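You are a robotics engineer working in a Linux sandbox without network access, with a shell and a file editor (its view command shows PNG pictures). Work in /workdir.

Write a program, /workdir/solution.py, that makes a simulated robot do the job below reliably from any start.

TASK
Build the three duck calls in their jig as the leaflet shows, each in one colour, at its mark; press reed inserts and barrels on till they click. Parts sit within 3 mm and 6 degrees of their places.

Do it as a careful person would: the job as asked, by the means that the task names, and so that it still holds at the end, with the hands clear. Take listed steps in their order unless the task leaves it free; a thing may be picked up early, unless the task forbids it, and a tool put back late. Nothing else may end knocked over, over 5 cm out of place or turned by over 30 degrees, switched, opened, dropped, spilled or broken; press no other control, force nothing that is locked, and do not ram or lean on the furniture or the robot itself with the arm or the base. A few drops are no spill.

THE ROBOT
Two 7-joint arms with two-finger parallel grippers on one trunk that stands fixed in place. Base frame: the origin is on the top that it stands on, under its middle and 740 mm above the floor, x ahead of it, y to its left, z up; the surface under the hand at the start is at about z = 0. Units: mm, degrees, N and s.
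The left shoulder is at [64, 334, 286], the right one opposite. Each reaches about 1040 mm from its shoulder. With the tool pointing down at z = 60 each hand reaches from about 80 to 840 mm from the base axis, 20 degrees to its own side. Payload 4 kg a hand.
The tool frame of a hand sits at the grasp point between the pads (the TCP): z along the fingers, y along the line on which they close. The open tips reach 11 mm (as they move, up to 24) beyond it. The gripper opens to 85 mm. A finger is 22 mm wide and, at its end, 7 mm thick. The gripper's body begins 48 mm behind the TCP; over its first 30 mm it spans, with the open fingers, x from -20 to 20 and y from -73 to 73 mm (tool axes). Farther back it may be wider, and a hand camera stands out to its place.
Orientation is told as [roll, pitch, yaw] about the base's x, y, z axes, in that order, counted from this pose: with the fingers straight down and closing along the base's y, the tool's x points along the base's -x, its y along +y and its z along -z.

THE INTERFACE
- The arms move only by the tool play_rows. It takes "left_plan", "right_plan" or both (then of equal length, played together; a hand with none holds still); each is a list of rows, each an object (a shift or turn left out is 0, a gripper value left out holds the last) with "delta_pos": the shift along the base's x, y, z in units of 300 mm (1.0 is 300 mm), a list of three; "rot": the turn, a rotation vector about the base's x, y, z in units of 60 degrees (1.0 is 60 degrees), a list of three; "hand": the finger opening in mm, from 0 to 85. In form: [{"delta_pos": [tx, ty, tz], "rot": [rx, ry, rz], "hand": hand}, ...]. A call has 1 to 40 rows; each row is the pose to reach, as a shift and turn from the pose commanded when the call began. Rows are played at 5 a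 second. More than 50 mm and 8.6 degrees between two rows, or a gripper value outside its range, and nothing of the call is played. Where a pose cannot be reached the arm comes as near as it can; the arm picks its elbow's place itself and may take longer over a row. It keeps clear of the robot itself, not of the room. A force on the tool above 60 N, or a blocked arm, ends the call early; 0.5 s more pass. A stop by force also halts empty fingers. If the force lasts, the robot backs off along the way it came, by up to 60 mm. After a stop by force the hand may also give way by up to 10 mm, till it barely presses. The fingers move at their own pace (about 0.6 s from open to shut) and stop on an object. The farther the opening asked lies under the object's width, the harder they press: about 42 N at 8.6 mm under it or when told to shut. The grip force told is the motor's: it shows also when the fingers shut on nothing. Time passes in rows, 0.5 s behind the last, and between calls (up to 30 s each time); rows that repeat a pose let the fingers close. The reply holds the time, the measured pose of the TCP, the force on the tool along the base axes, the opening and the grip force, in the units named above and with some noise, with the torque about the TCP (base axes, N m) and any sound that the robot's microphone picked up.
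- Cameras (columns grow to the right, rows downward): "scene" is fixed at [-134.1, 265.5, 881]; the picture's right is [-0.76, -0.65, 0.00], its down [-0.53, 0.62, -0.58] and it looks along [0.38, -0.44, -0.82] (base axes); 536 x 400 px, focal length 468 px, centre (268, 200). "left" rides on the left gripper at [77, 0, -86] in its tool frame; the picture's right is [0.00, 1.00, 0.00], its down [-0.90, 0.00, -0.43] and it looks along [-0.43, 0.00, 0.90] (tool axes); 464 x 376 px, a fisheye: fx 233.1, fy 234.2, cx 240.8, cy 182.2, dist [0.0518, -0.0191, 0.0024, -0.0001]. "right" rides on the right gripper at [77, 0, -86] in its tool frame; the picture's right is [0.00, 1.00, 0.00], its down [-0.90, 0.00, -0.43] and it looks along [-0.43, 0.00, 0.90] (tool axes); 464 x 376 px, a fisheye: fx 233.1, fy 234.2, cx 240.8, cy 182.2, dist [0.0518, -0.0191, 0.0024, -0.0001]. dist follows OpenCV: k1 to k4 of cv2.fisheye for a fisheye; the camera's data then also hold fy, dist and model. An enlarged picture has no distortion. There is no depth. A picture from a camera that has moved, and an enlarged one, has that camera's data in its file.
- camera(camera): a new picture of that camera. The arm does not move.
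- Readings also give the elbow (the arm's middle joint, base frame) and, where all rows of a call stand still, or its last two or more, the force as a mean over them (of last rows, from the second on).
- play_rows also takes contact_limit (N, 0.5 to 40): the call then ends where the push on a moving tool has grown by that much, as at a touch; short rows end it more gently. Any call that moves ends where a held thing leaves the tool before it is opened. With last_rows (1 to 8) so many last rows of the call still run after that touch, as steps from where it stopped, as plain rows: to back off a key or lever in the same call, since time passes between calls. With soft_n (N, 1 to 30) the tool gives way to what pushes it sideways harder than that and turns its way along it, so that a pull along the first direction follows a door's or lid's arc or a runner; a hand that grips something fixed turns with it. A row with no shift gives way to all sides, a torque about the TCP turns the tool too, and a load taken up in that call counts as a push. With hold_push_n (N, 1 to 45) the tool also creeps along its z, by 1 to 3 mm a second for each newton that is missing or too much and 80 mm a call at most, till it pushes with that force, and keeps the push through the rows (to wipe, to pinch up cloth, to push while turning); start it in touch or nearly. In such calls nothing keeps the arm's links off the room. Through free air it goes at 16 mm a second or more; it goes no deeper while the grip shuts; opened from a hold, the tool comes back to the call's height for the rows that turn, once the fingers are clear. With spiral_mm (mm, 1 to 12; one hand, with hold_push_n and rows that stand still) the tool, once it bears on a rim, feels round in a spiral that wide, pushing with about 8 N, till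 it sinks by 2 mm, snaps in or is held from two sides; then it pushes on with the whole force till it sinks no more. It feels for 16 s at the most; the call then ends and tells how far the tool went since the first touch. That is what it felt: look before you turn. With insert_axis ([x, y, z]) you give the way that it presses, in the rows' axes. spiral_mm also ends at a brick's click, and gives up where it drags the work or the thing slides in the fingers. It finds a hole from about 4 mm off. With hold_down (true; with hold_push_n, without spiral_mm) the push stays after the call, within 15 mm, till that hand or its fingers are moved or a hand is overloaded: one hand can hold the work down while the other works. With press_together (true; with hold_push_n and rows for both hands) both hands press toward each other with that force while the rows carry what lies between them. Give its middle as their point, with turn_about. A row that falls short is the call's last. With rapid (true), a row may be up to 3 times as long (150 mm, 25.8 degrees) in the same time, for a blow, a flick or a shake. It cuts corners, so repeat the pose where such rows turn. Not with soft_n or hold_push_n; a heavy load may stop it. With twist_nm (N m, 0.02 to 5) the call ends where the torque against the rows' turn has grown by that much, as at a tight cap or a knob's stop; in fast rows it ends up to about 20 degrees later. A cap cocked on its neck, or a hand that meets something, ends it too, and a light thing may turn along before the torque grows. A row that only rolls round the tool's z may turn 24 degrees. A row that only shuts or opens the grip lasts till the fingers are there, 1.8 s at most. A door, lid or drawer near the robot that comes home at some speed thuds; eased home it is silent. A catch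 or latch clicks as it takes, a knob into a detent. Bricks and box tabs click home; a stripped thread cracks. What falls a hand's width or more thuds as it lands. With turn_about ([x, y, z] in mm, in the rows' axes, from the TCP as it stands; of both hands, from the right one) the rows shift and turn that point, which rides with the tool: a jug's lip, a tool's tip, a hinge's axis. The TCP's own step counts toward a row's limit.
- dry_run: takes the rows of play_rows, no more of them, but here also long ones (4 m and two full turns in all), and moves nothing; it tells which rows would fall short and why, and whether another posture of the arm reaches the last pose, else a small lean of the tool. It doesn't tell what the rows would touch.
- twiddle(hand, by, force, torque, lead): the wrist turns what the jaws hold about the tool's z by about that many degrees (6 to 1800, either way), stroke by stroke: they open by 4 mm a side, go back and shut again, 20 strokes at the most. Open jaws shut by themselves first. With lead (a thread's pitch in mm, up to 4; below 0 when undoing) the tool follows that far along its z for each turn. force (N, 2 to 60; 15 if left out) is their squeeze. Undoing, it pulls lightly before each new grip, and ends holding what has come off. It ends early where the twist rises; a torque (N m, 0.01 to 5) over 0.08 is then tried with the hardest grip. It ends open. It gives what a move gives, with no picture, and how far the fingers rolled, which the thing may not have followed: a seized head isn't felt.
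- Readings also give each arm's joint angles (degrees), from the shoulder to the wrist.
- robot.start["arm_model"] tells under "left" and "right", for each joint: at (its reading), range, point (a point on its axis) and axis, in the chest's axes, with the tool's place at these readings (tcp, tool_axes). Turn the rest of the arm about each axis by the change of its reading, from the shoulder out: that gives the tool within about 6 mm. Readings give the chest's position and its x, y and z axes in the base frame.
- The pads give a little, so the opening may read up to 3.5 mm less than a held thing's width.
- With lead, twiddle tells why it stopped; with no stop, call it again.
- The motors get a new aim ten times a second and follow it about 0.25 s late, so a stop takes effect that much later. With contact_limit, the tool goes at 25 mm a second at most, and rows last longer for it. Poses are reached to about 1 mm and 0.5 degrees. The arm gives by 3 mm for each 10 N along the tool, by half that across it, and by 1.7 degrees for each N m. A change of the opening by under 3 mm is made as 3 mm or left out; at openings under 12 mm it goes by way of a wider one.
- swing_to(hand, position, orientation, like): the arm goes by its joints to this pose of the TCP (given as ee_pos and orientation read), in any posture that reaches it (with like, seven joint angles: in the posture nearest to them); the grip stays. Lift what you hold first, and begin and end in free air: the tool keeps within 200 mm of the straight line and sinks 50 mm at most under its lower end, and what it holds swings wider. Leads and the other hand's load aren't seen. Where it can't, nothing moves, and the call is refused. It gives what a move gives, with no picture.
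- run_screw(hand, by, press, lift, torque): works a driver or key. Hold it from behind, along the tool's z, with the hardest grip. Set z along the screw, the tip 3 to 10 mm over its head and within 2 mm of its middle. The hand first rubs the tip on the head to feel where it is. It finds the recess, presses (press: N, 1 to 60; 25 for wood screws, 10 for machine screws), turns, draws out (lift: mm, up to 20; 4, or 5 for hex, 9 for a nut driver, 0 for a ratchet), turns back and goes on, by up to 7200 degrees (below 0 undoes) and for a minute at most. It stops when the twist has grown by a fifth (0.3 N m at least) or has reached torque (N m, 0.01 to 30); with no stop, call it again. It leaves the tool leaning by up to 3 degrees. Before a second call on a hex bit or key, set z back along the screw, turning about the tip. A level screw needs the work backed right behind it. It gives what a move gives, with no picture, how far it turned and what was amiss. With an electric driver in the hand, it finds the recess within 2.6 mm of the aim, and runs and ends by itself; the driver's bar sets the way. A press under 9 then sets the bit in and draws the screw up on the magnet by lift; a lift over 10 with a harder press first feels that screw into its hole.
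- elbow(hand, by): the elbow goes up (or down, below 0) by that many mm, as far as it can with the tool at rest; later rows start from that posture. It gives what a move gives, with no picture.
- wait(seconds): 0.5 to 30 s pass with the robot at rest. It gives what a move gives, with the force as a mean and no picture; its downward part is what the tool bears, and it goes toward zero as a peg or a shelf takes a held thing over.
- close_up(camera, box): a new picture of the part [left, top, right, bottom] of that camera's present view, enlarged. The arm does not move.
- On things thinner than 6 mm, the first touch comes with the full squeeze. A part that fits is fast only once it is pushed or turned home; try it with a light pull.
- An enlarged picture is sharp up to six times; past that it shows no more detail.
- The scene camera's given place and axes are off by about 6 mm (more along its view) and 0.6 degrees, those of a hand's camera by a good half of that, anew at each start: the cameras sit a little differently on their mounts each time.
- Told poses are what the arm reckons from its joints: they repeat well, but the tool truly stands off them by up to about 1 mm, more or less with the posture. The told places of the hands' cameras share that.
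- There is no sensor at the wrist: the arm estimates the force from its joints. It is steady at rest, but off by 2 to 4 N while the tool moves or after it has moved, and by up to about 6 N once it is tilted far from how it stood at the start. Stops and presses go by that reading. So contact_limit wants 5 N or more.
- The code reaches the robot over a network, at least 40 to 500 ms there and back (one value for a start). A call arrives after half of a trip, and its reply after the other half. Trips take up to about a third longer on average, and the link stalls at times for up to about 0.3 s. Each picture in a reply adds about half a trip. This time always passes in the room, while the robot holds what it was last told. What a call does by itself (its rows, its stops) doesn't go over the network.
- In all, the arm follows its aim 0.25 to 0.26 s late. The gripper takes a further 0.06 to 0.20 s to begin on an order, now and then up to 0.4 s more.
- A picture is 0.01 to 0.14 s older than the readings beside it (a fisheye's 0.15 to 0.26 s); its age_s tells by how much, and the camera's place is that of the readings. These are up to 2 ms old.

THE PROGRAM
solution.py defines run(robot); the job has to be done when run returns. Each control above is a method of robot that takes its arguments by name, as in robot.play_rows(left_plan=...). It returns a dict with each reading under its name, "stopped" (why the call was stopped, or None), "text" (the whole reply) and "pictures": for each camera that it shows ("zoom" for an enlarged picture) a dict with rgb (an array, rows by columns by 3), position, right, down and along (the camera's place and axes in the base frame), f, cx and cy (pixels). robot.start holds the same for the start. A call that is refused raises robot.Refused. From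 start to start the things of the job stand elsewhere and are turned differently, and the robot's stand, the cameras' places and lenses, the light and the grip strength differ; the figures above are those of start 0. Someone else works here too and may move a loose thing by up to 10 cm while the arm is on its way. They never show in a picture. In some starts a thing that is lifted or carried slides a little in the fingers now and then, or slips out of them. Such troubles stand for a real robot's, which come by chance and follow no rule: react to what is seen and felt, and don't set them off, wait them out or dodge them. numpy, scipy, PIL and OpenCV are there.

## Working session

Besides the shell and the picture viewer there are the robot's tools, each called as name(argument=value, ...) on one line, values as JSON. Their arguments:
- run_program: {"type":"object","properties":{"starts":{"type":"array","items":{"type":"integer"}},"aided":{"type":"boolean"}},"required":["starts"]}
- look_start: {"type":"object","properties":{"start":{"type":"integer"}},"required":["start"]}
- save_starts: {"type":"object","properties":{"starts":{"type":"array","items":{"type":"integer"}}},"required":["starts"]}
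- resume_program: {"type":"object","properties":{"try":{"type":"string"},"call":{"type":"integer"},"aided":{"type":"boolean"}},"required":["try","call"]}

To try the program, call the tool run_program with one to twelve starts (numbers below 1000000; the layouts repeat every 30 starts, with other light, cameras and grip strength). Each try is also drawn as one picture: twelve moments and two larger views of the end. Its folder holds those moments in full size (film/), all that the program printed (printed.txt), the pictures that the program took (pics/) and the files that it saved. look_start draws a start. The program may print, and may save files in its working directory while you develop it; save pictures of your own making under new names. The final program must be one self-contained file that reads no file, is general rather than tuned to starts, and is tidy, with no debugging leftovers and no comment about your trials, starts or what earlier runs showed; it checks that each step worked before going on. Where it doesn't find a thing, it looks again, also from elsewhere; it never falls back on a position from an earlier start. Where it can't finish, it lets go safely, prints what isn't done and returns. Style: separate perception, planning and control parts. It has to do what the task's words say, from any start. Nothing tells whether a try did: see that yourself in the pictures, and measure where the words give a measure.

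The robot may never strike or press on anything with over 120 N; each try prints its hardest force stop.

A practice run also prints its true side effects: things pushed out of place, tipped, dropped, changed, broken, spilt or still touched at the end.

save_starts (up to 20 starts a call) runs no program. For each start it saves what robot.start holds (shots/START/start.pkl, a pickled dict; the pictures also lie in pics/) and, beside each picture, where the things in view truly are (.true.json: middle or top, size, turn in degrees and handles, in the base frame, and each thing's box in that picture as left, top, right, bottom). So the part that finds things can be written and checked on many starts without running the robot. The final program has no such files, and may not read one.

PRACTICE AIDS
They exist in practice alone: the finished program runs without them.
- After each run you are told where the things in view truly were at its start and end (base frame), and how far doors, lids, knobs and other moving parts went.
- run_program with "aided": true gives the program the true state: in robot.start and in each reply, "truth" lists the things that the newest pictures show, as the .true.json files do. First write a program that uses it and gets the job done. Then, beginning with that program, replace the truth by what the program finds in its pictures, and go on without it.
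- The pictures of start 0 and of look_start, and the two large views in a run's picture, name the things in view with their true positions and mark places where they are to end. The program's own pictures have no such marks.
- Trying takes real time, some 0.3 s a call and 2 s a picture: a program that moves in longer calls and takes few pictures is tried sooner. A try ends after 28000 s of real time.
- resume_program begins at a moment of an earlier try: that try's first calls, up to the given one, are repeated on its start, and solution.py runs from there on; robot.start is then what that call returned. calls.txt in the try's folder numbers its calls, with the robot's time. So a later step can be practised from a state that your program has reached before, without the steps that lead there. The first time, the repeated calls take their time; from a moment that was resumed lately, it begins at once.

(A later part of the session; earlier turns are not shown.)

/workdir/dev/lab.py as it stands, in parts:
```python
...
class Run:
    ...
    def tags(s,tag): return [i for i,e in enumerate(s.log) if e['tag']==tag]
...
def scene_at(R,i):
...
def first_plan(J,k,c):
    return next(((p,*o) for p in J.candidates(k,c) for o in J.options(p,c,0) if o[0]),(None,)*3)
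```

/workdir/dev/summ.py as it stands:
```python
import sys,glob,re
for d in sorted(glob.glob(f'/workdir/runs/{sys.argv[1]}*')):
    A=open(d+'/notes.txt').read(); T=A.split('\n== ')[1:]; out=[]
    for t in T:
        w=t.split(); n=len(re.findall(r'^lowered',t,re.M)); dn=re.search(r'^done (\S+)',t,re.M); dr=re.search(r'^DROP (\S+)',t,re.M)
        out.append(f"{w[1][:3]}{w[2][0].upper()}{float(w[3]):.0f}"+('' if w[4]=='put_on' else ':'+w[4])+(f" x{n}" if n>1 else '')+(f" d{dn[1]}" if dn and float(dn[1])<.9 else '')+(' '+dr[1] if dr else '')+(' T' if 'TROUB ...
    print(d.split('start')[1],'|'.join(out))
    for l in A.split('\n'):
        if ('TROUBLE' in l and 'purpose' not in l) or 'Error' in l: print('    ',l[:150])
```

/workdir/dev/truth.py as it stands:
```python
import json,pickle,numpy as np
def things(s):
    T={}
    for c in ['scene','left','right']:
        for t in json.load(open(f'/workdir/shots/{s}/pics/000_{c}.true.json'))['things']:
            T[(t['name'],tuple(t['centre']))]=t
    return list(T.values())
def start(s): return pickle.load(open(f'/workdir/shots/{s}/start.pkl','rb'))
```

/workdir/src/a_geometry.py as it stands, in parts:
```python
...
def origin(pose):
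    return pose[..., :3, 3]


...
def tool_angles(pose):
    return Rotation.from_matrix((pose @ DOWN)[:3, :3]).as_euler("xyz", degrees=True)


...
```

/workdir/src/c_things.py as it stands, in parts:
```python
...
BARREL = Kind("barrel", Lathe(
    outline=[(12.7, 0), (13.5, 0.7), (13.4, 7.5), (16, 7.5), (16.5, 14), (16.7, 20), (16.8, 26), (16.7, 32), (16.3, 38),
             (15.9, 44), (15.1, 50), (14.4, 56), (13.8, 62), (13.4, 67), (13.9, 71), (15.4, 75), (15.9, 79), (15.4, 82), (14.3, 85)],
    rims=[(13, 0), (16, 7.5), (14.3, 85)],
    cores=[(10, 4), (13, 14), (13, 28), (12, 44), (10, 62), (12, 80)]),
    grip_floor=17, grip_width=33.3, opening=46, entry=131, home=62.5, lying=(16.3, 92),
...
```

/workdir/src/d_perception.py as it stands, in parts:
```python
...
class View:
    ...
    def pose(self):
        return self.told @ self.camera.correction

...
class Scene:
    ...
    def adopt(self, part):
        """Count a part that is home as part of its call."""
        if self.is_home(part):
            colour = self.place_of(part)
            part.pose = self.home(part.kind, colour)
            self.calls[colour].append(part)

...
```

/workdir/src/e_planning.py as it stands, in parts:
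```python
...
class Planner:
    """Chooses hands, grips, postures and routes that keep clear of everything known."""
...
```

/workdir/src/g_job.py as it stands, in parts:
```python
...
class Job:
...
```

run_program(starts=[22,23,24,25,26,27,28,29], aided=true)

```text
start 22: the program ran to its end; ended at 1328 s after 725 calls; force stops 0; side effects: none; picture: runs/027_start22/film.png
truly, at the start (base frame, mm): orange call bell middle [229.0, 271.0, 37.0], turned 60.0 degrees; brass band middle [362.0, -397.0, 7.0], turned 78.0 degrees; green call bell middle [466.0, -84.0, 37.0], turned -131.0 degrees; brass band middle [480.0, -233.0, 7.0], turned 143.0 degrees; white call bell middle [373.0, 296.0, 37.0], turned 45.0 degrees; brass band middle [285.0, -403.0, 7.0], turned -71.0 degrees; orange reed insert middle [423.0, 102.0, 39.0], turned -99.0 degrees; orange call barrel middle [161.0, -548.0, 16.0], turned 51.0 degrees; green reed insert middle [431.0, 149.0, 39.0], turned -99.0 degrees; green call barrel middle [184.0, -205.0, 16.0], turned -68.0 degrees; white reed insert middle [439.0, 197.0, 39.0], turned -99.0 degrees; white call barrel middle [525.0, -510.0, 16.0], turned 102.0 degrees; reed block middle [431.0, 149.0, 10.0], turned -99.0 degrees; duck call set leaflet middle [654.0, -181.0, 133.0], turned -91.0 degrees
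truly, at the end (base frame, mm): orange call bell middle [357.0, -29.0, 45.0], turned 59.0 degrees; brass band middle [359.0, -114.0, 63.0], turned 78.0 degrees; green call bell middle [359.0, -114.0, 45.0], turned -131.0 degrees; brass band middle [357.0, -29.0, 63.0], turned 143.0 degrees; white call bell middle [359.0, -200.0, 45.0], turned 105.0 degrees; brass band middle [359.0, -200.0, 63.0], turned -73.0 degrees; orange reed insert middle [357.0, -29.0, 95.0], turned -90.0 degrees; orange call barrel middle [357.0, -29.0, 105.0], turned 135.0 degrees; green reed insert middle [359.0, -114.0, 95.0], turned -90.0 degrees; green call barrel middle [359.0, -114.0, 105.0], turned -75.0 degrees; white reed insert middle [359.0, -200.0, 95.0], turned -91.0 degrees; white call barrel middle [359.0, -201.0, 105.0], turned -60.0 degrees

start 23: the program ran to its end; ended at 1410 s after 774 calls; force stops 0; side effects: none; picture: runs/027_start23/film.png
truly, at the start (base frame, mm): orange call bell middle [253.0, 27.0, 37.0], turned -54.0 degrees; brass band middle [258.0, 211.0, 7.0], turned 53.0 degrees; green call bell middle [108.0, 109.0, 37.0], turned 72.0 degrees; brass band middle [355.0, -300.0, 7.0], turned 147.0 degrees; white call bell middle [272.0, 405.0, 37.0], turned -160.0 degrees; brass band middle [207.0, -270.0, 7.0], turned -124.0 degrees; orange reed insert middle [388.0, 281.0, 39.0], turned -71.0 degrees; orange call barrel middle [459.0, -183.0, 16.0], turned 91.0 degrees; green reed insert middle [373.0, 327.0, 39.0], turned -71.0 degrees; green call barrel middle [427.0, 118.0, 16.0], turned -64.0 degrees; white reed insert middle [357.0, 372.0, 39.0], turned -71.0 degrees; white call barrel middle [343.0, -201.0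, 16.0], turned -28.0 degrees; reed block middle [373.0, 327.0, 10.0], turned -71.0 degrees; duck call set leaflet middle [645.0, 79.0, 133.0], turned -85.0 degrees
truly, at the end (base frame, mm): orange call bell middle [358.0, 169.0, 45.0], turned -54.0 degrees; brass band middle [358.0, 169.0, 63.0], turned 53.0 degrees; green call bell middle [357.0, 85.0, 45.0], turned 72.0 degrees; brass band middle [357.0, 85.0, 63.0], turned 148.0 degrees; white call bell middle [359.0, 0.0, 45.0], turned -39.0 degrees; brass band middle [359.0, 0.0, 63.0], turned -124.0 degrees; orange reed insert middle [358.0, 169.0, 95.0], turned -90.0 degrees; orange call barrel middle [358.0, 169.0, 105.0], turned -120.0 degrees; green reed insert middle [357.0, 85.0, 95.0], turned -89.0 degrees; green call barrel middle [358.0, 85.0, 105.0], turned 15.0 degrees; white reed insert middle [359.0, 0.0, 95.0], turned -90.0 degrees; white call barrel middle [359.0, 0.0, 105.0], turned -60.0 degrees
white call: the right hand ended 415 mm short: stopped in row 4 (right hand): the held thing left the tool; the commanded pose is now the measured one

start 24: the program ran to its end; ended at 2262 s after 1258 calls; force stops 0; side effects: none; picture: runs/027_start24/film.png
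truly, at the start (base frame, mm): orange call bell middle [282.0, 1.0, 37.0], turned 149.0 degrees; brass band middle [-7.0, -254.0, 7.0], turned 131.0 degrees; green call bell middle [9.0, -104.0, 37.0], turned 175.0 degrees; brass band middle [284.0, -79.0, 7.0], turned -158.0 degrees; white call bell middle [99.0, 214.0, 37.0], turned 26.0 degrees; brass band middle [276.0, -169.0, 7.0], turned 73.0 degrees; orange reed insert middle [233.0, 137.0, 39.0], turned -64.0 degrees; orange call barrel middle [247.0, -381.0, 16.0], turned 54.0 degrees; green reed insert middle [211.0, 180.0, 39.0], turned -64.0 degrees; green call barrel middle [181.0, -253.0, 16.0], turned 52.0 degrees; white reed insert middle [190.0, 223.0, 39.0], turned -64.0 degrees; white call barrel middle [-69.0, -409.0, 16.0], turned 177.0 degrees; duck call set leaflet middle [452.0, -111.0, 133.0], turned -86.0 degrees; reed block middle [211.0, 180.0, 10.0], turned -64.0 degrees
truly, at the end (base frame, mm): orange call bell middle [159.0, 71.0, 45.0], turned 148.0 degrees; brass band middle [159.0, -101.0, 63.0], turned 102.0 degrees; green call bell middle [158.0, -15.0, 45.0], turned 176.0 degrees; brass band middle [159.0, 71.0, 63.0], turned -128.0 degrees; white call bell middle [159.0, -100.0, 45.0], turned 116.0 degrees; brass band middle [158.0, -15.0, 63.0], turned 73.0 degrees; orange reed insert middle [159.0, 71.0, 95.0], turned -92.0 degrees; orange call barrel middle [158.0, 70.0, 105.0], turned 28.0 degrees; green reed insert middle [158.0, -15.0, 95.0], turned -90.0 degrees; green call barrel middle [158.0, -15.0, 105.0], turned -1.0 degrees; white reed insert middle [159.0, -100.0, 95.0], turned -90.0 degrees; white call barrel middle [-69.0, -409.0, 16.0], turned 177.0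 degrees
white call: swing_to was refused: it found no way there; nothing moved
white call: swing_to was refused: it found no way there; nothing moved
Not done: the white call lacks its barrel.

start 25: the program ran to its end; ended at 1312 s after 628 calls; force stops 0; side effects: none; picture: runs/027_start25/film.png
truly, at the start (base frame, mm): orange call bell middle [142.0, 10.0, 37.0], turned -52.0 degrees; brass band middle [466.0, -77.0, 7.0], turned 7.0 degrees; green call bell middle [213.0, -50.0, 37.0], turned -96.0 degrees; brass band middle [435.0, -145.0, 7.0], turned -159.0 degrees; white call bell middle [448.0, 95.0, 37.0], turned 147.0 degrees; brass band middle [212.0, -168.0, 7.0], turned 5.0 degrees; orange reed insert middle [349.0, 186.0, 39.0], turned -86.0 degrees; orange call barrel middle [105.0, -61.0, 16.0], turned -6.0 degrees; green reed insert middle [345.0, 234.0, 39.0], turned -86.0 degrees; green call barrel middle [177.0, -271.0, 16.0], turned 97.0 degrees; white reed insert middle [342.0, 281.0, 39.0], turned -86.0 degrees; white call barrel middle [347.0, -269.0, 16.0], turned -173.0 degrees; reed block middle [345.0, 234.0, 10.0], turned -86.0 degrees; duck call set leaflet middle [612.0, -78.0, 133.0], turned -91.0 degrees
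truly, at the end (base frame, mm): orange call bell middle [308.0, 20.0, 45.0], turned -51.0 degrees; brass band middle [308.0, 20.0, 63.0], turned 7.0 degrees; green call bell middle [308.0, -66.0, 45.0], turned -95.0 degrees; brass band middle [308.0, -150.0, 63.0], turned -161.0 degrees; white call bell middle [308.0, -150.0, 45.0], turned 146.0 degrees; brass band middle [308.0, -66.0, 63.0], turned 5.0 degrees; orange reed insert middle [308.0, 20.0, 95.0], turned -90.0 degrees; orange call barrel middle [308.0, 20.0, 105.0], turned 180.0 degrees; green reed insert middle [308.0, -66.0, 95.0], turned -90.0 degrees; green call barrel middle [308.0, -66.0, 105.0], turned -61.0 degrees; white reed insert middle [308.0, -150.0, 95.0], turned -90.0 degrees; white call barrel middle [308.0, -150.0, 105.0], turned -169.0 degrees

start 26: the program ran to its end; ended at 1676 s after 869 calls; force stops 0; side effects: none; picture: runs/027_start26/film.png
truly, at the start (base frame, mm): orange call bell middle [550.0, 319.0, 37.0], turned 136.0 degrees; brass band middle [385.0, 186.0, 7.0], turned 39.0 degrees; green call bell middle [331.0, 38.0, 37.0], turned -122.0 degrees; brass band middle [66.0, -99.0, 7.0], turned -75.0 degrees; white call bell middle [173.0, 108.0, 37.0], turned 58.0 degrees; brass band middle [278.0, -194.0, 7.0], turned 48.0 degrees; orange reed insert middle [204.0, 264.0, 39.0], turned -112.0 degrees; orange call barrel middle [287.0, -278.0, 16.0], turned -156.0 degrees; green reed insert middle [221.0, 308.0, 39.0], turned -112.0 degrees; green call barrel middle [309.0, 153.0, 16.0], turned -97.0 degrees; white reed insert middle [239.0, 353.0, 39.0], turned -112.0 degrees; white call barrel middle [311.0, -48.0, 16.0],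 turned -94.0 degrees; duck call set leaflet middle [556.0, 19.0, 133.0], turned -89.0 degrees; reed block middle [221.0, 308.0, 10.0], turned -112.0 degrees
truly, at the end (base frame, mm): orange call bell middle [258.0, 121.0, 45.0], turned 138.0 degrees; brass band middle [257.0, 120.0, 63.0], turned 44.0 degrees; green call bell middle [258.0, 34.0, 45.0], turned -122.0 degrees; brass band middle [259.0, -50.0, 63.0], turned -87.0 degrees; white call bell middle [259.0, -50.0, 45.0], turned 57.0 degrees; brass band middle [258.0, 34.0, 63.0], turned 47.0 degrees; orange reed insert middle [258.0, 121.0, 95.0], turned -90.0 degrees; orange call barrel middle [258.0, 121.0, 105.0], turned 42.0 degrees; green reed insert middle [258.0, 34.0, 95.0], turned -90.0 degrees; green call barrel middle [258.0, 34.0, 105.0], turned 75.0 degrees; white reed insert middle [259.0, -50.0, 95.0], turned -90.0 degrees; white call barrel middle [259.0, -50.0, 105.0], turned -165.0 degrees
white call: the brass band isn't between the fingers

start 27: the program ran to its end; ended at 1425 s after 728 calls; force stops 0; side effects: none; picture: runs/027_start27/film.png
truly, at the start (base frame, mm): orange call bell middle [452.0, 415.0, 37.0], turned 141.0 degrees; brass band middle [218.0, 41.0, 7.0], turned 121.0 degrees; green call bell middle [439.0, 532.0, 37.0], turned -33.0 degrees; brass band middle [119.0, -216.0, 7.0], turned -127.0 degrees; white call bell middle [96.0, 217.0, 37.0], turned -168.0 degrees; brass band middle [332.0, -259.0, 7.0], turned -67.0 degrees; orange reed insert middle [355.0, 269.0, 39.0], turned -79.0 degrees; orange call barrel middle [375.0, -145.0, 16.0], turned -62.0 degrees; green reed insert middle [346.0, 316.0, 39.0],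 turned -79.0 degrees; green call barrel middle [198.0, -196.0, 16.0], turned -125.0 degrees; white reed insert middle [337.0, 363.0, 39.0], turned -79.0 degrees; white call barrel middle [500.0, 39.0, 16.0], turned -136.0 degrees; reed block middle [346.0, 316.0, 10.0], turned -79.0 degrees; duck call set leaflet middle [660.0, 65.0, 133.0], turned -90.0 degrees
truly, at the end (base frame, mm): orange call bell middle [359.0, 171.0, 45.0], turned 143.0 degrees; brass band middle [359.0, 171.0, 63.0], turned 123.0 degrees; green call bell middle [357.0, 84.0, 45.0], turned -37.0 degrees; brass band middle [359.0, -1.0, 63.0], turned -131.0 degrees; white call bell middle [359.0, -1.0, 45.0], turned -169.0 degrees; brass band middle [357.0, 84.0, 63.0], turned -66.0 degrees; orange reed insert middle [359.0, 171.0, 95.0], turned -90.0 degrees; orange call barrel middle [359.0, 171.0, 105.0], turned -25.0 degrees; green reed insert middle [357.0, 84.0, 95.0], turned -88.0 degrees; green call barrel middle [358.0, 85.0, 105.0], turned -163.0 degrees; white reed insert middle [359.0, -1.0, 95.0], turned -90.0 degrees; white call barrel middle [358.0, -1.0, 105.0], turned -151.0 degrees
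orange call: the right hand ended 319 mm short: stopped in row 5 (right hand): the held thing left the tool; the commanded pose is now the measured one

start 28: the program ran to its end; ended at 1250 s after 588 calls; force stops 0; side effects: none; picture: runs/027_start28/film.png
truly, at the start (base frame, mm): orange call bell middle [407.0, 49.0, 37.0], turned 123.0 degrees; brass band middle [173.0, -149.0, 7.0], turned 165.0 degrees; green call bell middle [94.0, 66.0, 37.0], turned 104.0 degrees; brass band middle [190.0, -91.0, 7.0], turned 158.0 degrees; white call bell middle [388.0, 240.0, 37.0], turned -61.0 degrees; brass band middle [388.0, -227.0, 7.0], turned 123.0 degrees; orange reed insert middle [310.0, 192.0, 39.0], turned -86.0 degrees; orange call barrel middle [448.0, -328.0, 16.0], turned -119.0 degrees; green reed insert middle [306.0, 240.0, 39.0], turned -86.0 degrees; green call barrel middle [419.0, -113.0, 16.0], turned 95.0 degrees; white reed insert middle [302.0, 288.0, 39.0], turned -86.0 degrees; white call barrel middle [286.0, -285.0, 16.0], turned 69.0 degrees; reed block middle [306.0, 240.0, 10.0], turned -86.0 degrees; duck call set leaflet middle [612.0, -22.0, 133.0], turned -91.0 degrees
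truly, at the end (base frame, mm): orange call bell middle [308.0, 70.0, 45.0], turned 124.0 degrees; brass band middle [308.0, -15.0, 63.0], turned 165.0 degrees; green call bell middle [308.0, -15.0, 45.0], turned 104.0 degrees; brass band middle [308.0, 70.0, 63.0], turned 160.0 degrees; white call bell middle [308.0, -101.0, 45.0], turned -61.0 degrees; brass band middle [309.0, -101.0, 63.0], turned 123.0 degrees; orange reed insert middle [308.0, 70.0, 95.0], turned -90.0 degrees; orange call barrel middle [307.0, 70.0, 105.0], turned 180.0 degrees; green reed insert middle [308.0, -15.0, 95.0], turned -90.0 degrees; green call barrel middle [307.0, -16.0, 105.0], turned 180.0 degrees; white reed insert middle [308.0, -101.0, 95.0], turned -91.0 degrees; white call barrel middle [308.0, -101.0, 105.0], turned 179.0 degrees

start 29: the program ran to its end; ended at 1335 s after 846 calls; force stops 0; side effects: none; picture: runs/027_start29/film.png
truly, at the start (base frame, mm): orange call bell middle [475.0, -89.0, 37.0], turned 143.0 degrees; brass band middle [485.0, -185.0, 7.0], turned 110.0 degrees; green call bell middle [236.0, 355.0, 37.0], turned 10.0 degrees; brass band middle [215.0, 2.0, 7.0], turned 2.0 degrees; white call bell middle [248.0, 198.0, 37.0], turned -91.0 degrees; brass band middle [366.0, -385.0, 7.0], turned 41.0 degrees; orange reed insert middle [438.0, 26.0, 39.0], turned -88.0 degrees; orange call barrel middle [84.0, -475.0, 16.0], turned 118.0 degrees; green reed insert middle [437.0, 74.0, 39.0], turned -88.0 degrees; green call barrel middle [185.0, -147.0, 16.0], turned 159.0 degrees; white reed insert middle [435.0, 122.0, 39.0], turned -88.0 degrees; white call barrel middle [451.0, -295.0, 16.0], turned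 -88.0 degrees; reed block middle [437.0, 74.0, 10.0], turned -88.0 degrees; duck call set leaflet middle [637.0, -163.0, 133.0], turned -87.0 degrees
truly, at the end (base frame, mm): orange call bell middle [359.0, -31.0, 45.0], turned 143.0 degrees; brass band middle [357.0, -116.0, 63.0], turned 108.0 degrees; green call bell middle [357.0, -116.0, 45.0], turned 9.0 degrees; brass band middle [359.0, -31.0, 63.0], turned 2.0 degrees; white call bell middle [359.0, -200.0, 45.0], turned -90.0 degrees; brass band middle [359.0, -200.0, 63.0], turned 72.0 degrees; orange reed insert middle [359.0, -31.0, 95.0], turned -90.0 degrees; orange call barrel middle [84.0, -475.0, 16.0], turned 118.0 degrees; green reed insert middle [357.0, -116.0, 95.0], turned -90.0 degrees; green call barrel middle [357.0, -116.0, 105.0], turned -169.0 degrees; white reed insert middle [358.0, -200.0, 95.0], turned -90.0 degrees; white call barrel middle [359.0, -200.0, 105.0], turned -59.0 degrees
Not done: the orange call lacks its barrel.
```

```bash
cd /workdir; python3 dev/summ.py 027; grep -n -E "barrel|TROUBLE|likely" runs/027_start24/notes.txt | cut -c1-220 | head -70
```

```text
22 belR0|belR0|belR2|banR1|banR3|banL4|insL4|insL4|insL2|barR-3:roll_aside|barR-3:roll_aside|barL7|barL-6:roll_aside|barL-6:roll_aside|barL-6:roll_aside|barL-6:roll_aside|barR15|barR2
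23 belR0|belR0|belR4 T|belR-3:roll_aside|belR7|banR2|banL3|banL2|insR5|insR6|insL6|barL3|barL-5:roll_aside|barR1|barR5
     TROUBLE 382.3 the right hand ended 415 mm short: stopped in row 4 (right hand): the held thing left the tool; the commanded pose is now the measured o
24 belR0|belL0|belR3|banR3|banL2|banL7|insR4|insR5|insR6|barL4|barL6|barR10 T|barR12 T
     TROUBLE 1246.2 swing_to was refused: it found no way there; nothing moved
     TROUBLE no way barrel white 1
     TROUBLE check []
     TROUBLE 1683.7 swing_to was refused: it found no way there; nothing moved
     TROUBLE no way barrel white 1
     TROUBLE check []
     TROUBLE no way barrel white 1
     TROUBLE check []
     TROUBLE no way barrel white 1
     TROUBLE check []
25 belR1|belL0|belL0|banR1|banL1|banL2|insR4|insR4|insR6|barR4|barR7|barL5:lay_down|barL1
26 belL2|belR0|belR1|banR2|banL2|banL3 T|banL2|insR4|insR5|insL10|barL5:lay_down|barL2|barR1:roll_aside|barR-2:roll_aside|barR7|barL-5:roll_aside|barL-5:roll_aside|barL-5:roll_aside|barR9
     TROUBLE 548.2 the brass band isn't between the fingers
27 belL1|belL0|belR2|banR2|banL2|banL3|insR5|insR6|insL6|barR2 T|barL6|barL6:lay_down|barL5|barL3
     TROUBLE 909.2 the right hand ended 319 mm short: stopped in row 5 (right hand): the held thing left the tool; the commanded pose is now the measured o
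28 belR0|belR0|belL1|banL2|banL1|banL2|insR4|insR4|insR4|barR4|barL5|barL1
29 belR0|belR2|belR2|banR2|banR1|banR3|insL4|insL4|insL2 T|barL3:lay_down|barL2|barR3 T
     TROUBLE no way barrel orange 1
     TROUBLE check []
     TROUBLE no way barrel orange 1
     TROUBLE check []
     TROUBLE no way barrel orange 1
     TROUBLE check []
     TROUBLE no way barrel orange 1
     TROUBLE check []
14:orange barrel 0.75 0.7 [ 224.13 -417.73   17.78]
15:orange barrel 0.4 0.21 [294.68 -23.07  17.78]
16:green barrel 0.71 0.69 [ 154.24 -284.93   17.78]
17:green barrel 0.52 0.23 [-36.34 -83.34  17.78]
18:white barrel 0.67 0.26 [ -24.64 -411.33   17.78]
19:white barrel 0.4 0.07 [532.03  84.63  17.78]
43:orange barrel 0.85 0.81 [ 220.58 -417.53   17.78]
44:orange barrel 0.44 0.23 [290.82 -13.6   17.78]
45:green barrel 0.86 0.75 [ 152.52 -287.45   17.78]
46:green barrel 0.56 0.23 [-47.68 -82.28  17.78]
47:white barrel 0.67 0.28 [ -27.75 -411.27   17.78]
48:white barrel 0.41 0.26 [447.27  93.88  17.78]
54:likely white barrel [(0.67, array([ -71., -408.,   16.])), (0.41, array([489.,  95.,  16.])), (0.36, array([ -40., -423.,   42.])), (0.36, array([ 647., -274.,   16.]))]
55:pic 62 study white barrel t 304.2
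56:examine white barrel [0.14] [0.27 0.26 0.27 0.26] 0.31 (array([519.56,  98.89,  15.96]), array([-0.06,  1.  , -0.06]), array([ 0.01, -0.05, -1.  ]))
57:examine white barrel [0.3  0.27 0.21 0.21] [0.38 0.35 0.35 0.38 0.44 0.35] 0.43 (array([ 685.27, -281.68,   22.55]), array([ 0.09,  1.  , -0.04]), array([-0.  , -0.04, -1.  ]))
70:orange barrel 0.89 0.84 [ 221.95 -415.87   17.78]
71:orange barrel 0.43 0.23 [288.01 -15.95  17.78]
72:green barrel 0.86 0.74 [ 153.22 -287.36   17.78]
73:green barrel 0.56 0.3 [  27.36 -110.24   17.78]
74:white barrel 0.79 0.8 [ -29.72 -409.28   17.78]
75:white barrel 0.51 0.32 [ -92.11 -411.72   17.78]
219:== orange barrel left 3.56 put_on [-0.   47.   53.61] [   0.   -45.  -149.9]
222:near orange barrel 1.38 [0.39 0.29 0.  ] [ 0.   -0.    0.22]
235:== green barrel left 6.1 put_on [   0.    -47.   -128.44] [-0.  45.   0.1]
238:near green barrel 0.92 [ 0.29 -0.29  0.  ] [0.   0.   0.43]
250:== white barrel right 10.2 put_on [ -0.    37.   177.07] [ -0.  -55.    0.1]
251:TROUBLE 1246.2 swing_to was refused: it found no way there; nothing moved
254:white barrel 0.67 0.27 [ -28.56 -409.45   17.78]
255:white barrel 0.4 0.13 [530.36  80.77  17.78]
256:likely white barrel [(0.67, array([ -72., -407.,   16.])), (0.45, array([489.,  94.,  16.])), (0.34, array([ 654., -274.,   16.])), (0.3, array([ 586., -340.,   16.]))]
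257:pic 237 study white barrel t 1373.6
258:examine white barrel [0.32 0.16] [0.97 0.87 0.29 0.82 0.89 0.31] 0.96 (array([523.03,  59.82,  17.11]), array([-0.01,  0.99, -0.13]), array([ 0.  , -0.13, -0.99]))
259:TROUBLE no way barrel white 1
261:verify orange barrel 1.26
263:verify green barrel 1.2
265:TROUBLE check []
268:white barrel 0.67 0.27 [ -30.29 -409.62   17.78]
269:white barrel 0.4 0.16 [529.8   82.54  17.78]
270:likely white barrel [(0.67, array([ -69., -409.,   16.])), (0.44, array([489.,  95.,  16.])), (0.34, array([ 643., -286.,   16.])), (0.34, array([ -31., -422.,   42.]))]
271:pic 295 study white barrel t 1565.1
272:examine white barrel [0.16] [0.32 0.27 0.32 0.3 ] 0.31 (array([519.05,  99.9 ,  16.74]), array([-0.08,  1.  , -0.03]), array([ 0.  , -0.03, -1.  ]))
273:examine white barrel [0.21 0.21 0.21 0.19] [0.4  0.35 0.35 0.4  0.34 0.35] 0.4 (array([ 686.39, -252.16,   41.77]), array([0.05, 0.05, 1.  ]), array([ 0.96,  0.27, -0.06]))
276:white barrel 0.81 0.81 [ -29.24 -410.21   17.78]
277:white barrel 0.5 0.31 [ -95.84 -410.83   17.78]
278:== white barrel right 11.74 put_on [ -0.    37.   177.19] [ -0.  -55.    0.1]
279:TROUBLE 1683.7 swing_to was refused: it found no way there; nothing moved
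282:white barrel 0.67 0.27 [ -27.75 -411.27   17.78]
283:white barrel 0.41 0.12 [530.54  79.58  17.78]
284:likely white barrel [(0.67, array([ -69., -409.,   16.])), (0.45, array([489.,  94.,  16.])), (0.35, array([ -39., -420.,   42.])), (0.33, array([ 655., -272.,   16.]))]
285:pic 397 study white barrel t 1819.6
286:examine white barrel [0.34 0.17] [0.9  0.8  0.79 0.96] 0.96 (array([523.08,  59.94,  17.98]), array([ 0.  ,  1.  , -0.07]), array([ 0.  , -0.07, -1.  ]))
287:TROUBLE no way barrel white 1
289:verify orange barrel 1.15
291:verify green barrel 1.24
293:TROUBLE check []
296:white barrel 0.67 0.27 [ -28.56 -409.45   17.78]
297:white barrel 0.41 0.08 [530.64  78.28  17.78]
298:likely white barrel [(0.67, array([ -72., -409.,   16.])), (0.42, array([489., 100.,  16.])), (0.34, array([ 643., -285.,   16.])), (0.33, array([ -32., -420.,   42.]))]
299:pic 455 study white barrel t 2008.4
300:examine white barrel [0.32 0.17] [1.02 0.96 0.31 0.99 1.12 0.29] 1.13 (array([520.8 ,  61.76,   6.13]), array([ 0.09, -1.  ,  0.01]), array([-0.  , -0.01, -1.  ]))
301:TROUBLE no way barrel white 1
303:verify orange barrel 1.36
305:verify green barrel 1.14
307:TROUBLE check []
310:white barrel 0.67 0.28 [ -27.75 -411.27   17.78]
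311:white barrel 0.4 0.1 [531.56  80.7   17.78]
312:likely white barrel [(0.67, array([ -71., -409.,   16.])), (0.41, array([488., 100.,  16.])), (0.35, array([ -38., -419.,   42.])), (0.34, array([ 643., -285.,   16.]))]
313:pic 513 study white barrel t 2198.3
314:examine white barrel [0.28 0.17] [0.97 0.93 0.4  1.08 1.   0.36] 1.05 (array([520.97,  61.9 ,   9.17]), array([ 0.09, -1.  ,  0.02]), array([ 0.  , -0.02, -1.  ]))
```

```bash
cd /workdir; grep -n -E "orange barrel|TROUBLE|likely" runs/027_start29/notes.txt | cut -c1-220 | head -50; cat dev/p1.py
```

```text
14:orange barrel 0.8 0.76 [ 103.85 -513.3    17.78]
15:orange barrel 0.45 0.25 [ 536.31 -117.58   17.78]
43:orange barrel 0.8 0.76 [ 105.89 -513.99   17.78]
44:orange barrel 0.44 0.21 [ 539.   -107.8    17.78]
192:TROUBLE no way barrel orange 1
235:TROUBLE check []
238:orange barrel 0.8 0.77 [ 107.53 -513.73   17.78]
239:orange barrel 0.34 0.1 [  84.84 -512.21   17.78]
240:TROUBLE no way barrel orange 1
246:TROUBLE check []
249:orange barrel 0.8 0.78 [ 106.96 -511.15   17.78]
250:orange barrel 0.34 0.1 [  82.94 -509.81   17.78]
251:TROUBLE no way barrel orange 1
257:TROUBLE check []
260:orange barrel 0.8 0.76 [ 105.89 -513.99   17.78]
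261:orange barrel 0.43 0.34 [  98.6  -500.39   17.78]
262:TROUBLE no way barrel orange 1
268:TROUBLE check []
from lab import *
def scene_of(s,R=None):
    W=truth_of(s); S=Scene(); S.sockets=dict(zip(COLOURS,SOCKETS))
    for t in W:
        if t.name=='leaflet': S.leaflet=t
        elif t.name=='block': S.block=t
        else:
            p=next((p for p in S.parts if p.kind is t.kind and p.colour==t.colour and p.pose is None),None)
            if p: p.pose=t.pose
    return S
if __name__=='__main__':
  for d in sys.argv[1:]:
    R=Run(d); s=int(d.split('start')[1]); S=scene_of(s); S.jig=R.things(R.tags('pick')[0])[1]
    J=Job.__new__(Job); J.scene=S
    class rig: planner=Planner(R.arms,S)
    J.rig=rig; out=[]; t0=time.time()
    for k in KINDS:
        for c in COLOURS:
            for _ in range(7):
                p,plan,dl=first_plan(J,k,c)
                if p is None: out.append('FAIL '+k.name); p=J.candidates(k,c)[0]; S.calls[c].append(p); break
                out.append(f"{k.name[:3]}{plan.side[0]}{plan.cost:.0f}"+('' if dl is Errand.put_on else f"({dl.__name__} {tool_angles(p.pose@plan.grip).round()})")); p.pose=plan.goal
                if dl is Errand.put_on: S.calls[c].append(p); break
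    print(s,*out,round(time.time()-t0))
```

```bash
cd /workdir; grep -n -i -B4 -A1 "refus" runs/027_start24/calls.txt | cut -c1-330 | head -40; head -3 runs/027_start24/calls.txt | cut -c1-300; python3 - <<'E'
import sys; sys.path.insert(0,'dev')
from lab import *
R=Run('027_start24'); a=R.arms['right']; print(a.limits.T, a.shoulder, a.upper,a.fore,a.hand)
E
```

```text
1 1.2 s play_rows
2 2.2 s play_rows
3 6.3 s swing_to
[[-175. -126. -175.    2. -175. -117. -175.]
 [ 175.  126.  175.  145.  175.  117.  175.]] [  60.1  -335.07  285.9 ] 420.83456871788314 314.4029720679189 309.5000974889465
```

View /workdir/runs/027_start24/film.png

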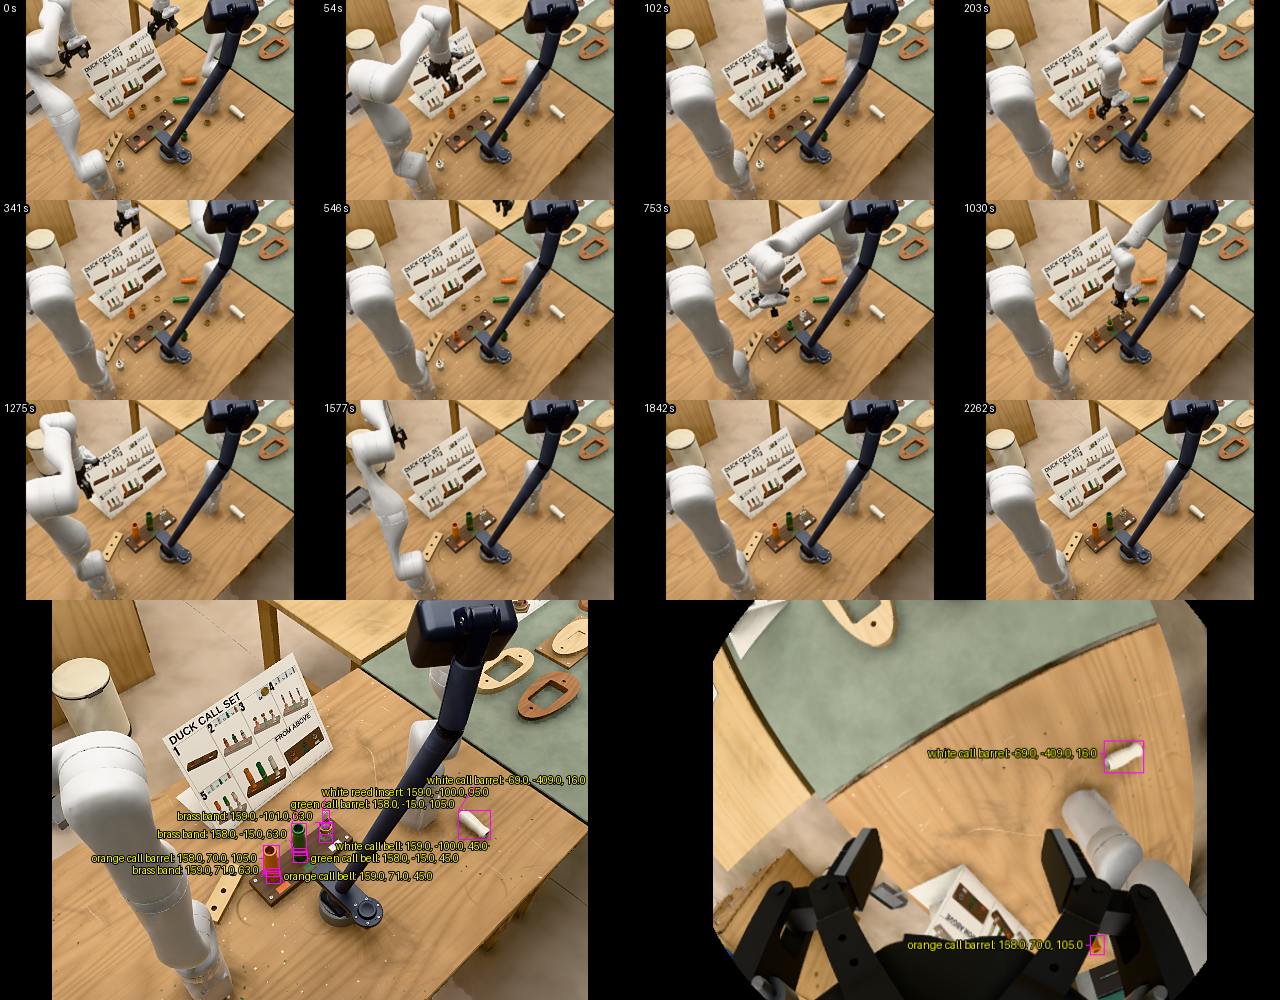

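```bash
cd /workdir; grep -n -E " 12[34][0-9]\.[0-9] s" runs/027_start24/calls.txt | cut -c1-200; cat > dev/t23.py <<'E'
from lab import *
R=Run('027_start24'); i=R.tags('done')[-1]; S=scene_at(R,i)
p=[p for p in S.parts if p.name=='green barrel'][0]; p.pressed=True; S.adopt(p)
J=Job.__new__(Job); J.scene=S
class rig: planner=Planner(R.arms,S)
J.rig=rig
p,plan,dl=first_plan(J,BARREL,'white'); a=R.arms['right']
print(plan.posture, rig.planner.parked['right'], plan.cost)
st=rig.planner.parked['right']; count=int(np.abs(plan.posture-st)[:6].max()/60)+1
for t in np.arange(1,count+1)/count:
    q=st+t*(plan.posture-st); print(q,origin(a.pose(q)),tool_angles(a.pose(q)))
print(origin(plan.route))
E
python3 dev/t23.py
```

```text
658:658 1232.3 s play_rows
659:659 1237.2 s swing_to
660:660 1242.1 s swing_to
661:661 1246.2 s swing_to
662:662 1249.2 s swing_to
home? [0. 0. 0.] 0.0 0.0
[135.24  26.64 -80.    99.53   1.64 104.23 136.19] [-65.8    0.54   0.35  92.59   0.    86.87 -53.85] 10.200603486697046
[-15.54   7.06 -19.74  94.32   0.41  91.21  -6.34] [ 347.75 -311.72  341.87] [ -0.65 -12.32 178.08]
[ 34.72  13.59 -39.83  96.06   0.82  95.55  41.17] [137.1  -87.29 324.13] [-20.78 -10.97 -61.29]
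[ 84.98  20.11 -59.91  97.79   1.23  99.89  88.68] [-108.05 -188.73  328.63] [-28.3   15.53  52.49]
[135.24  26.64 -80.    99.53   1.64 104.23 136.19] [-105.65 -407.17  349.99] [ -0.    37.   177.07]
[[ -66.59 -409.17  216.45]
 [ -87.19 -384.66  216.45]
 [-102.76 -354.76  216.45]
 [-111.97 -320.55  216.45]
 [-113.72 -283.46  216.45]
 [-107.23 -245.15  216.45]
 [ -92.11 -207.5   216.45]
 [ -68.39 -172.48  216.45]
 [ -36.57 -142.06  216.45]
 [   2.41 -118.1   216.45]
 [  47.19 -102.28  216.45]
 [  96.    -95.97  216.45]
 [ 146.79 -100.13  216.45]]
```

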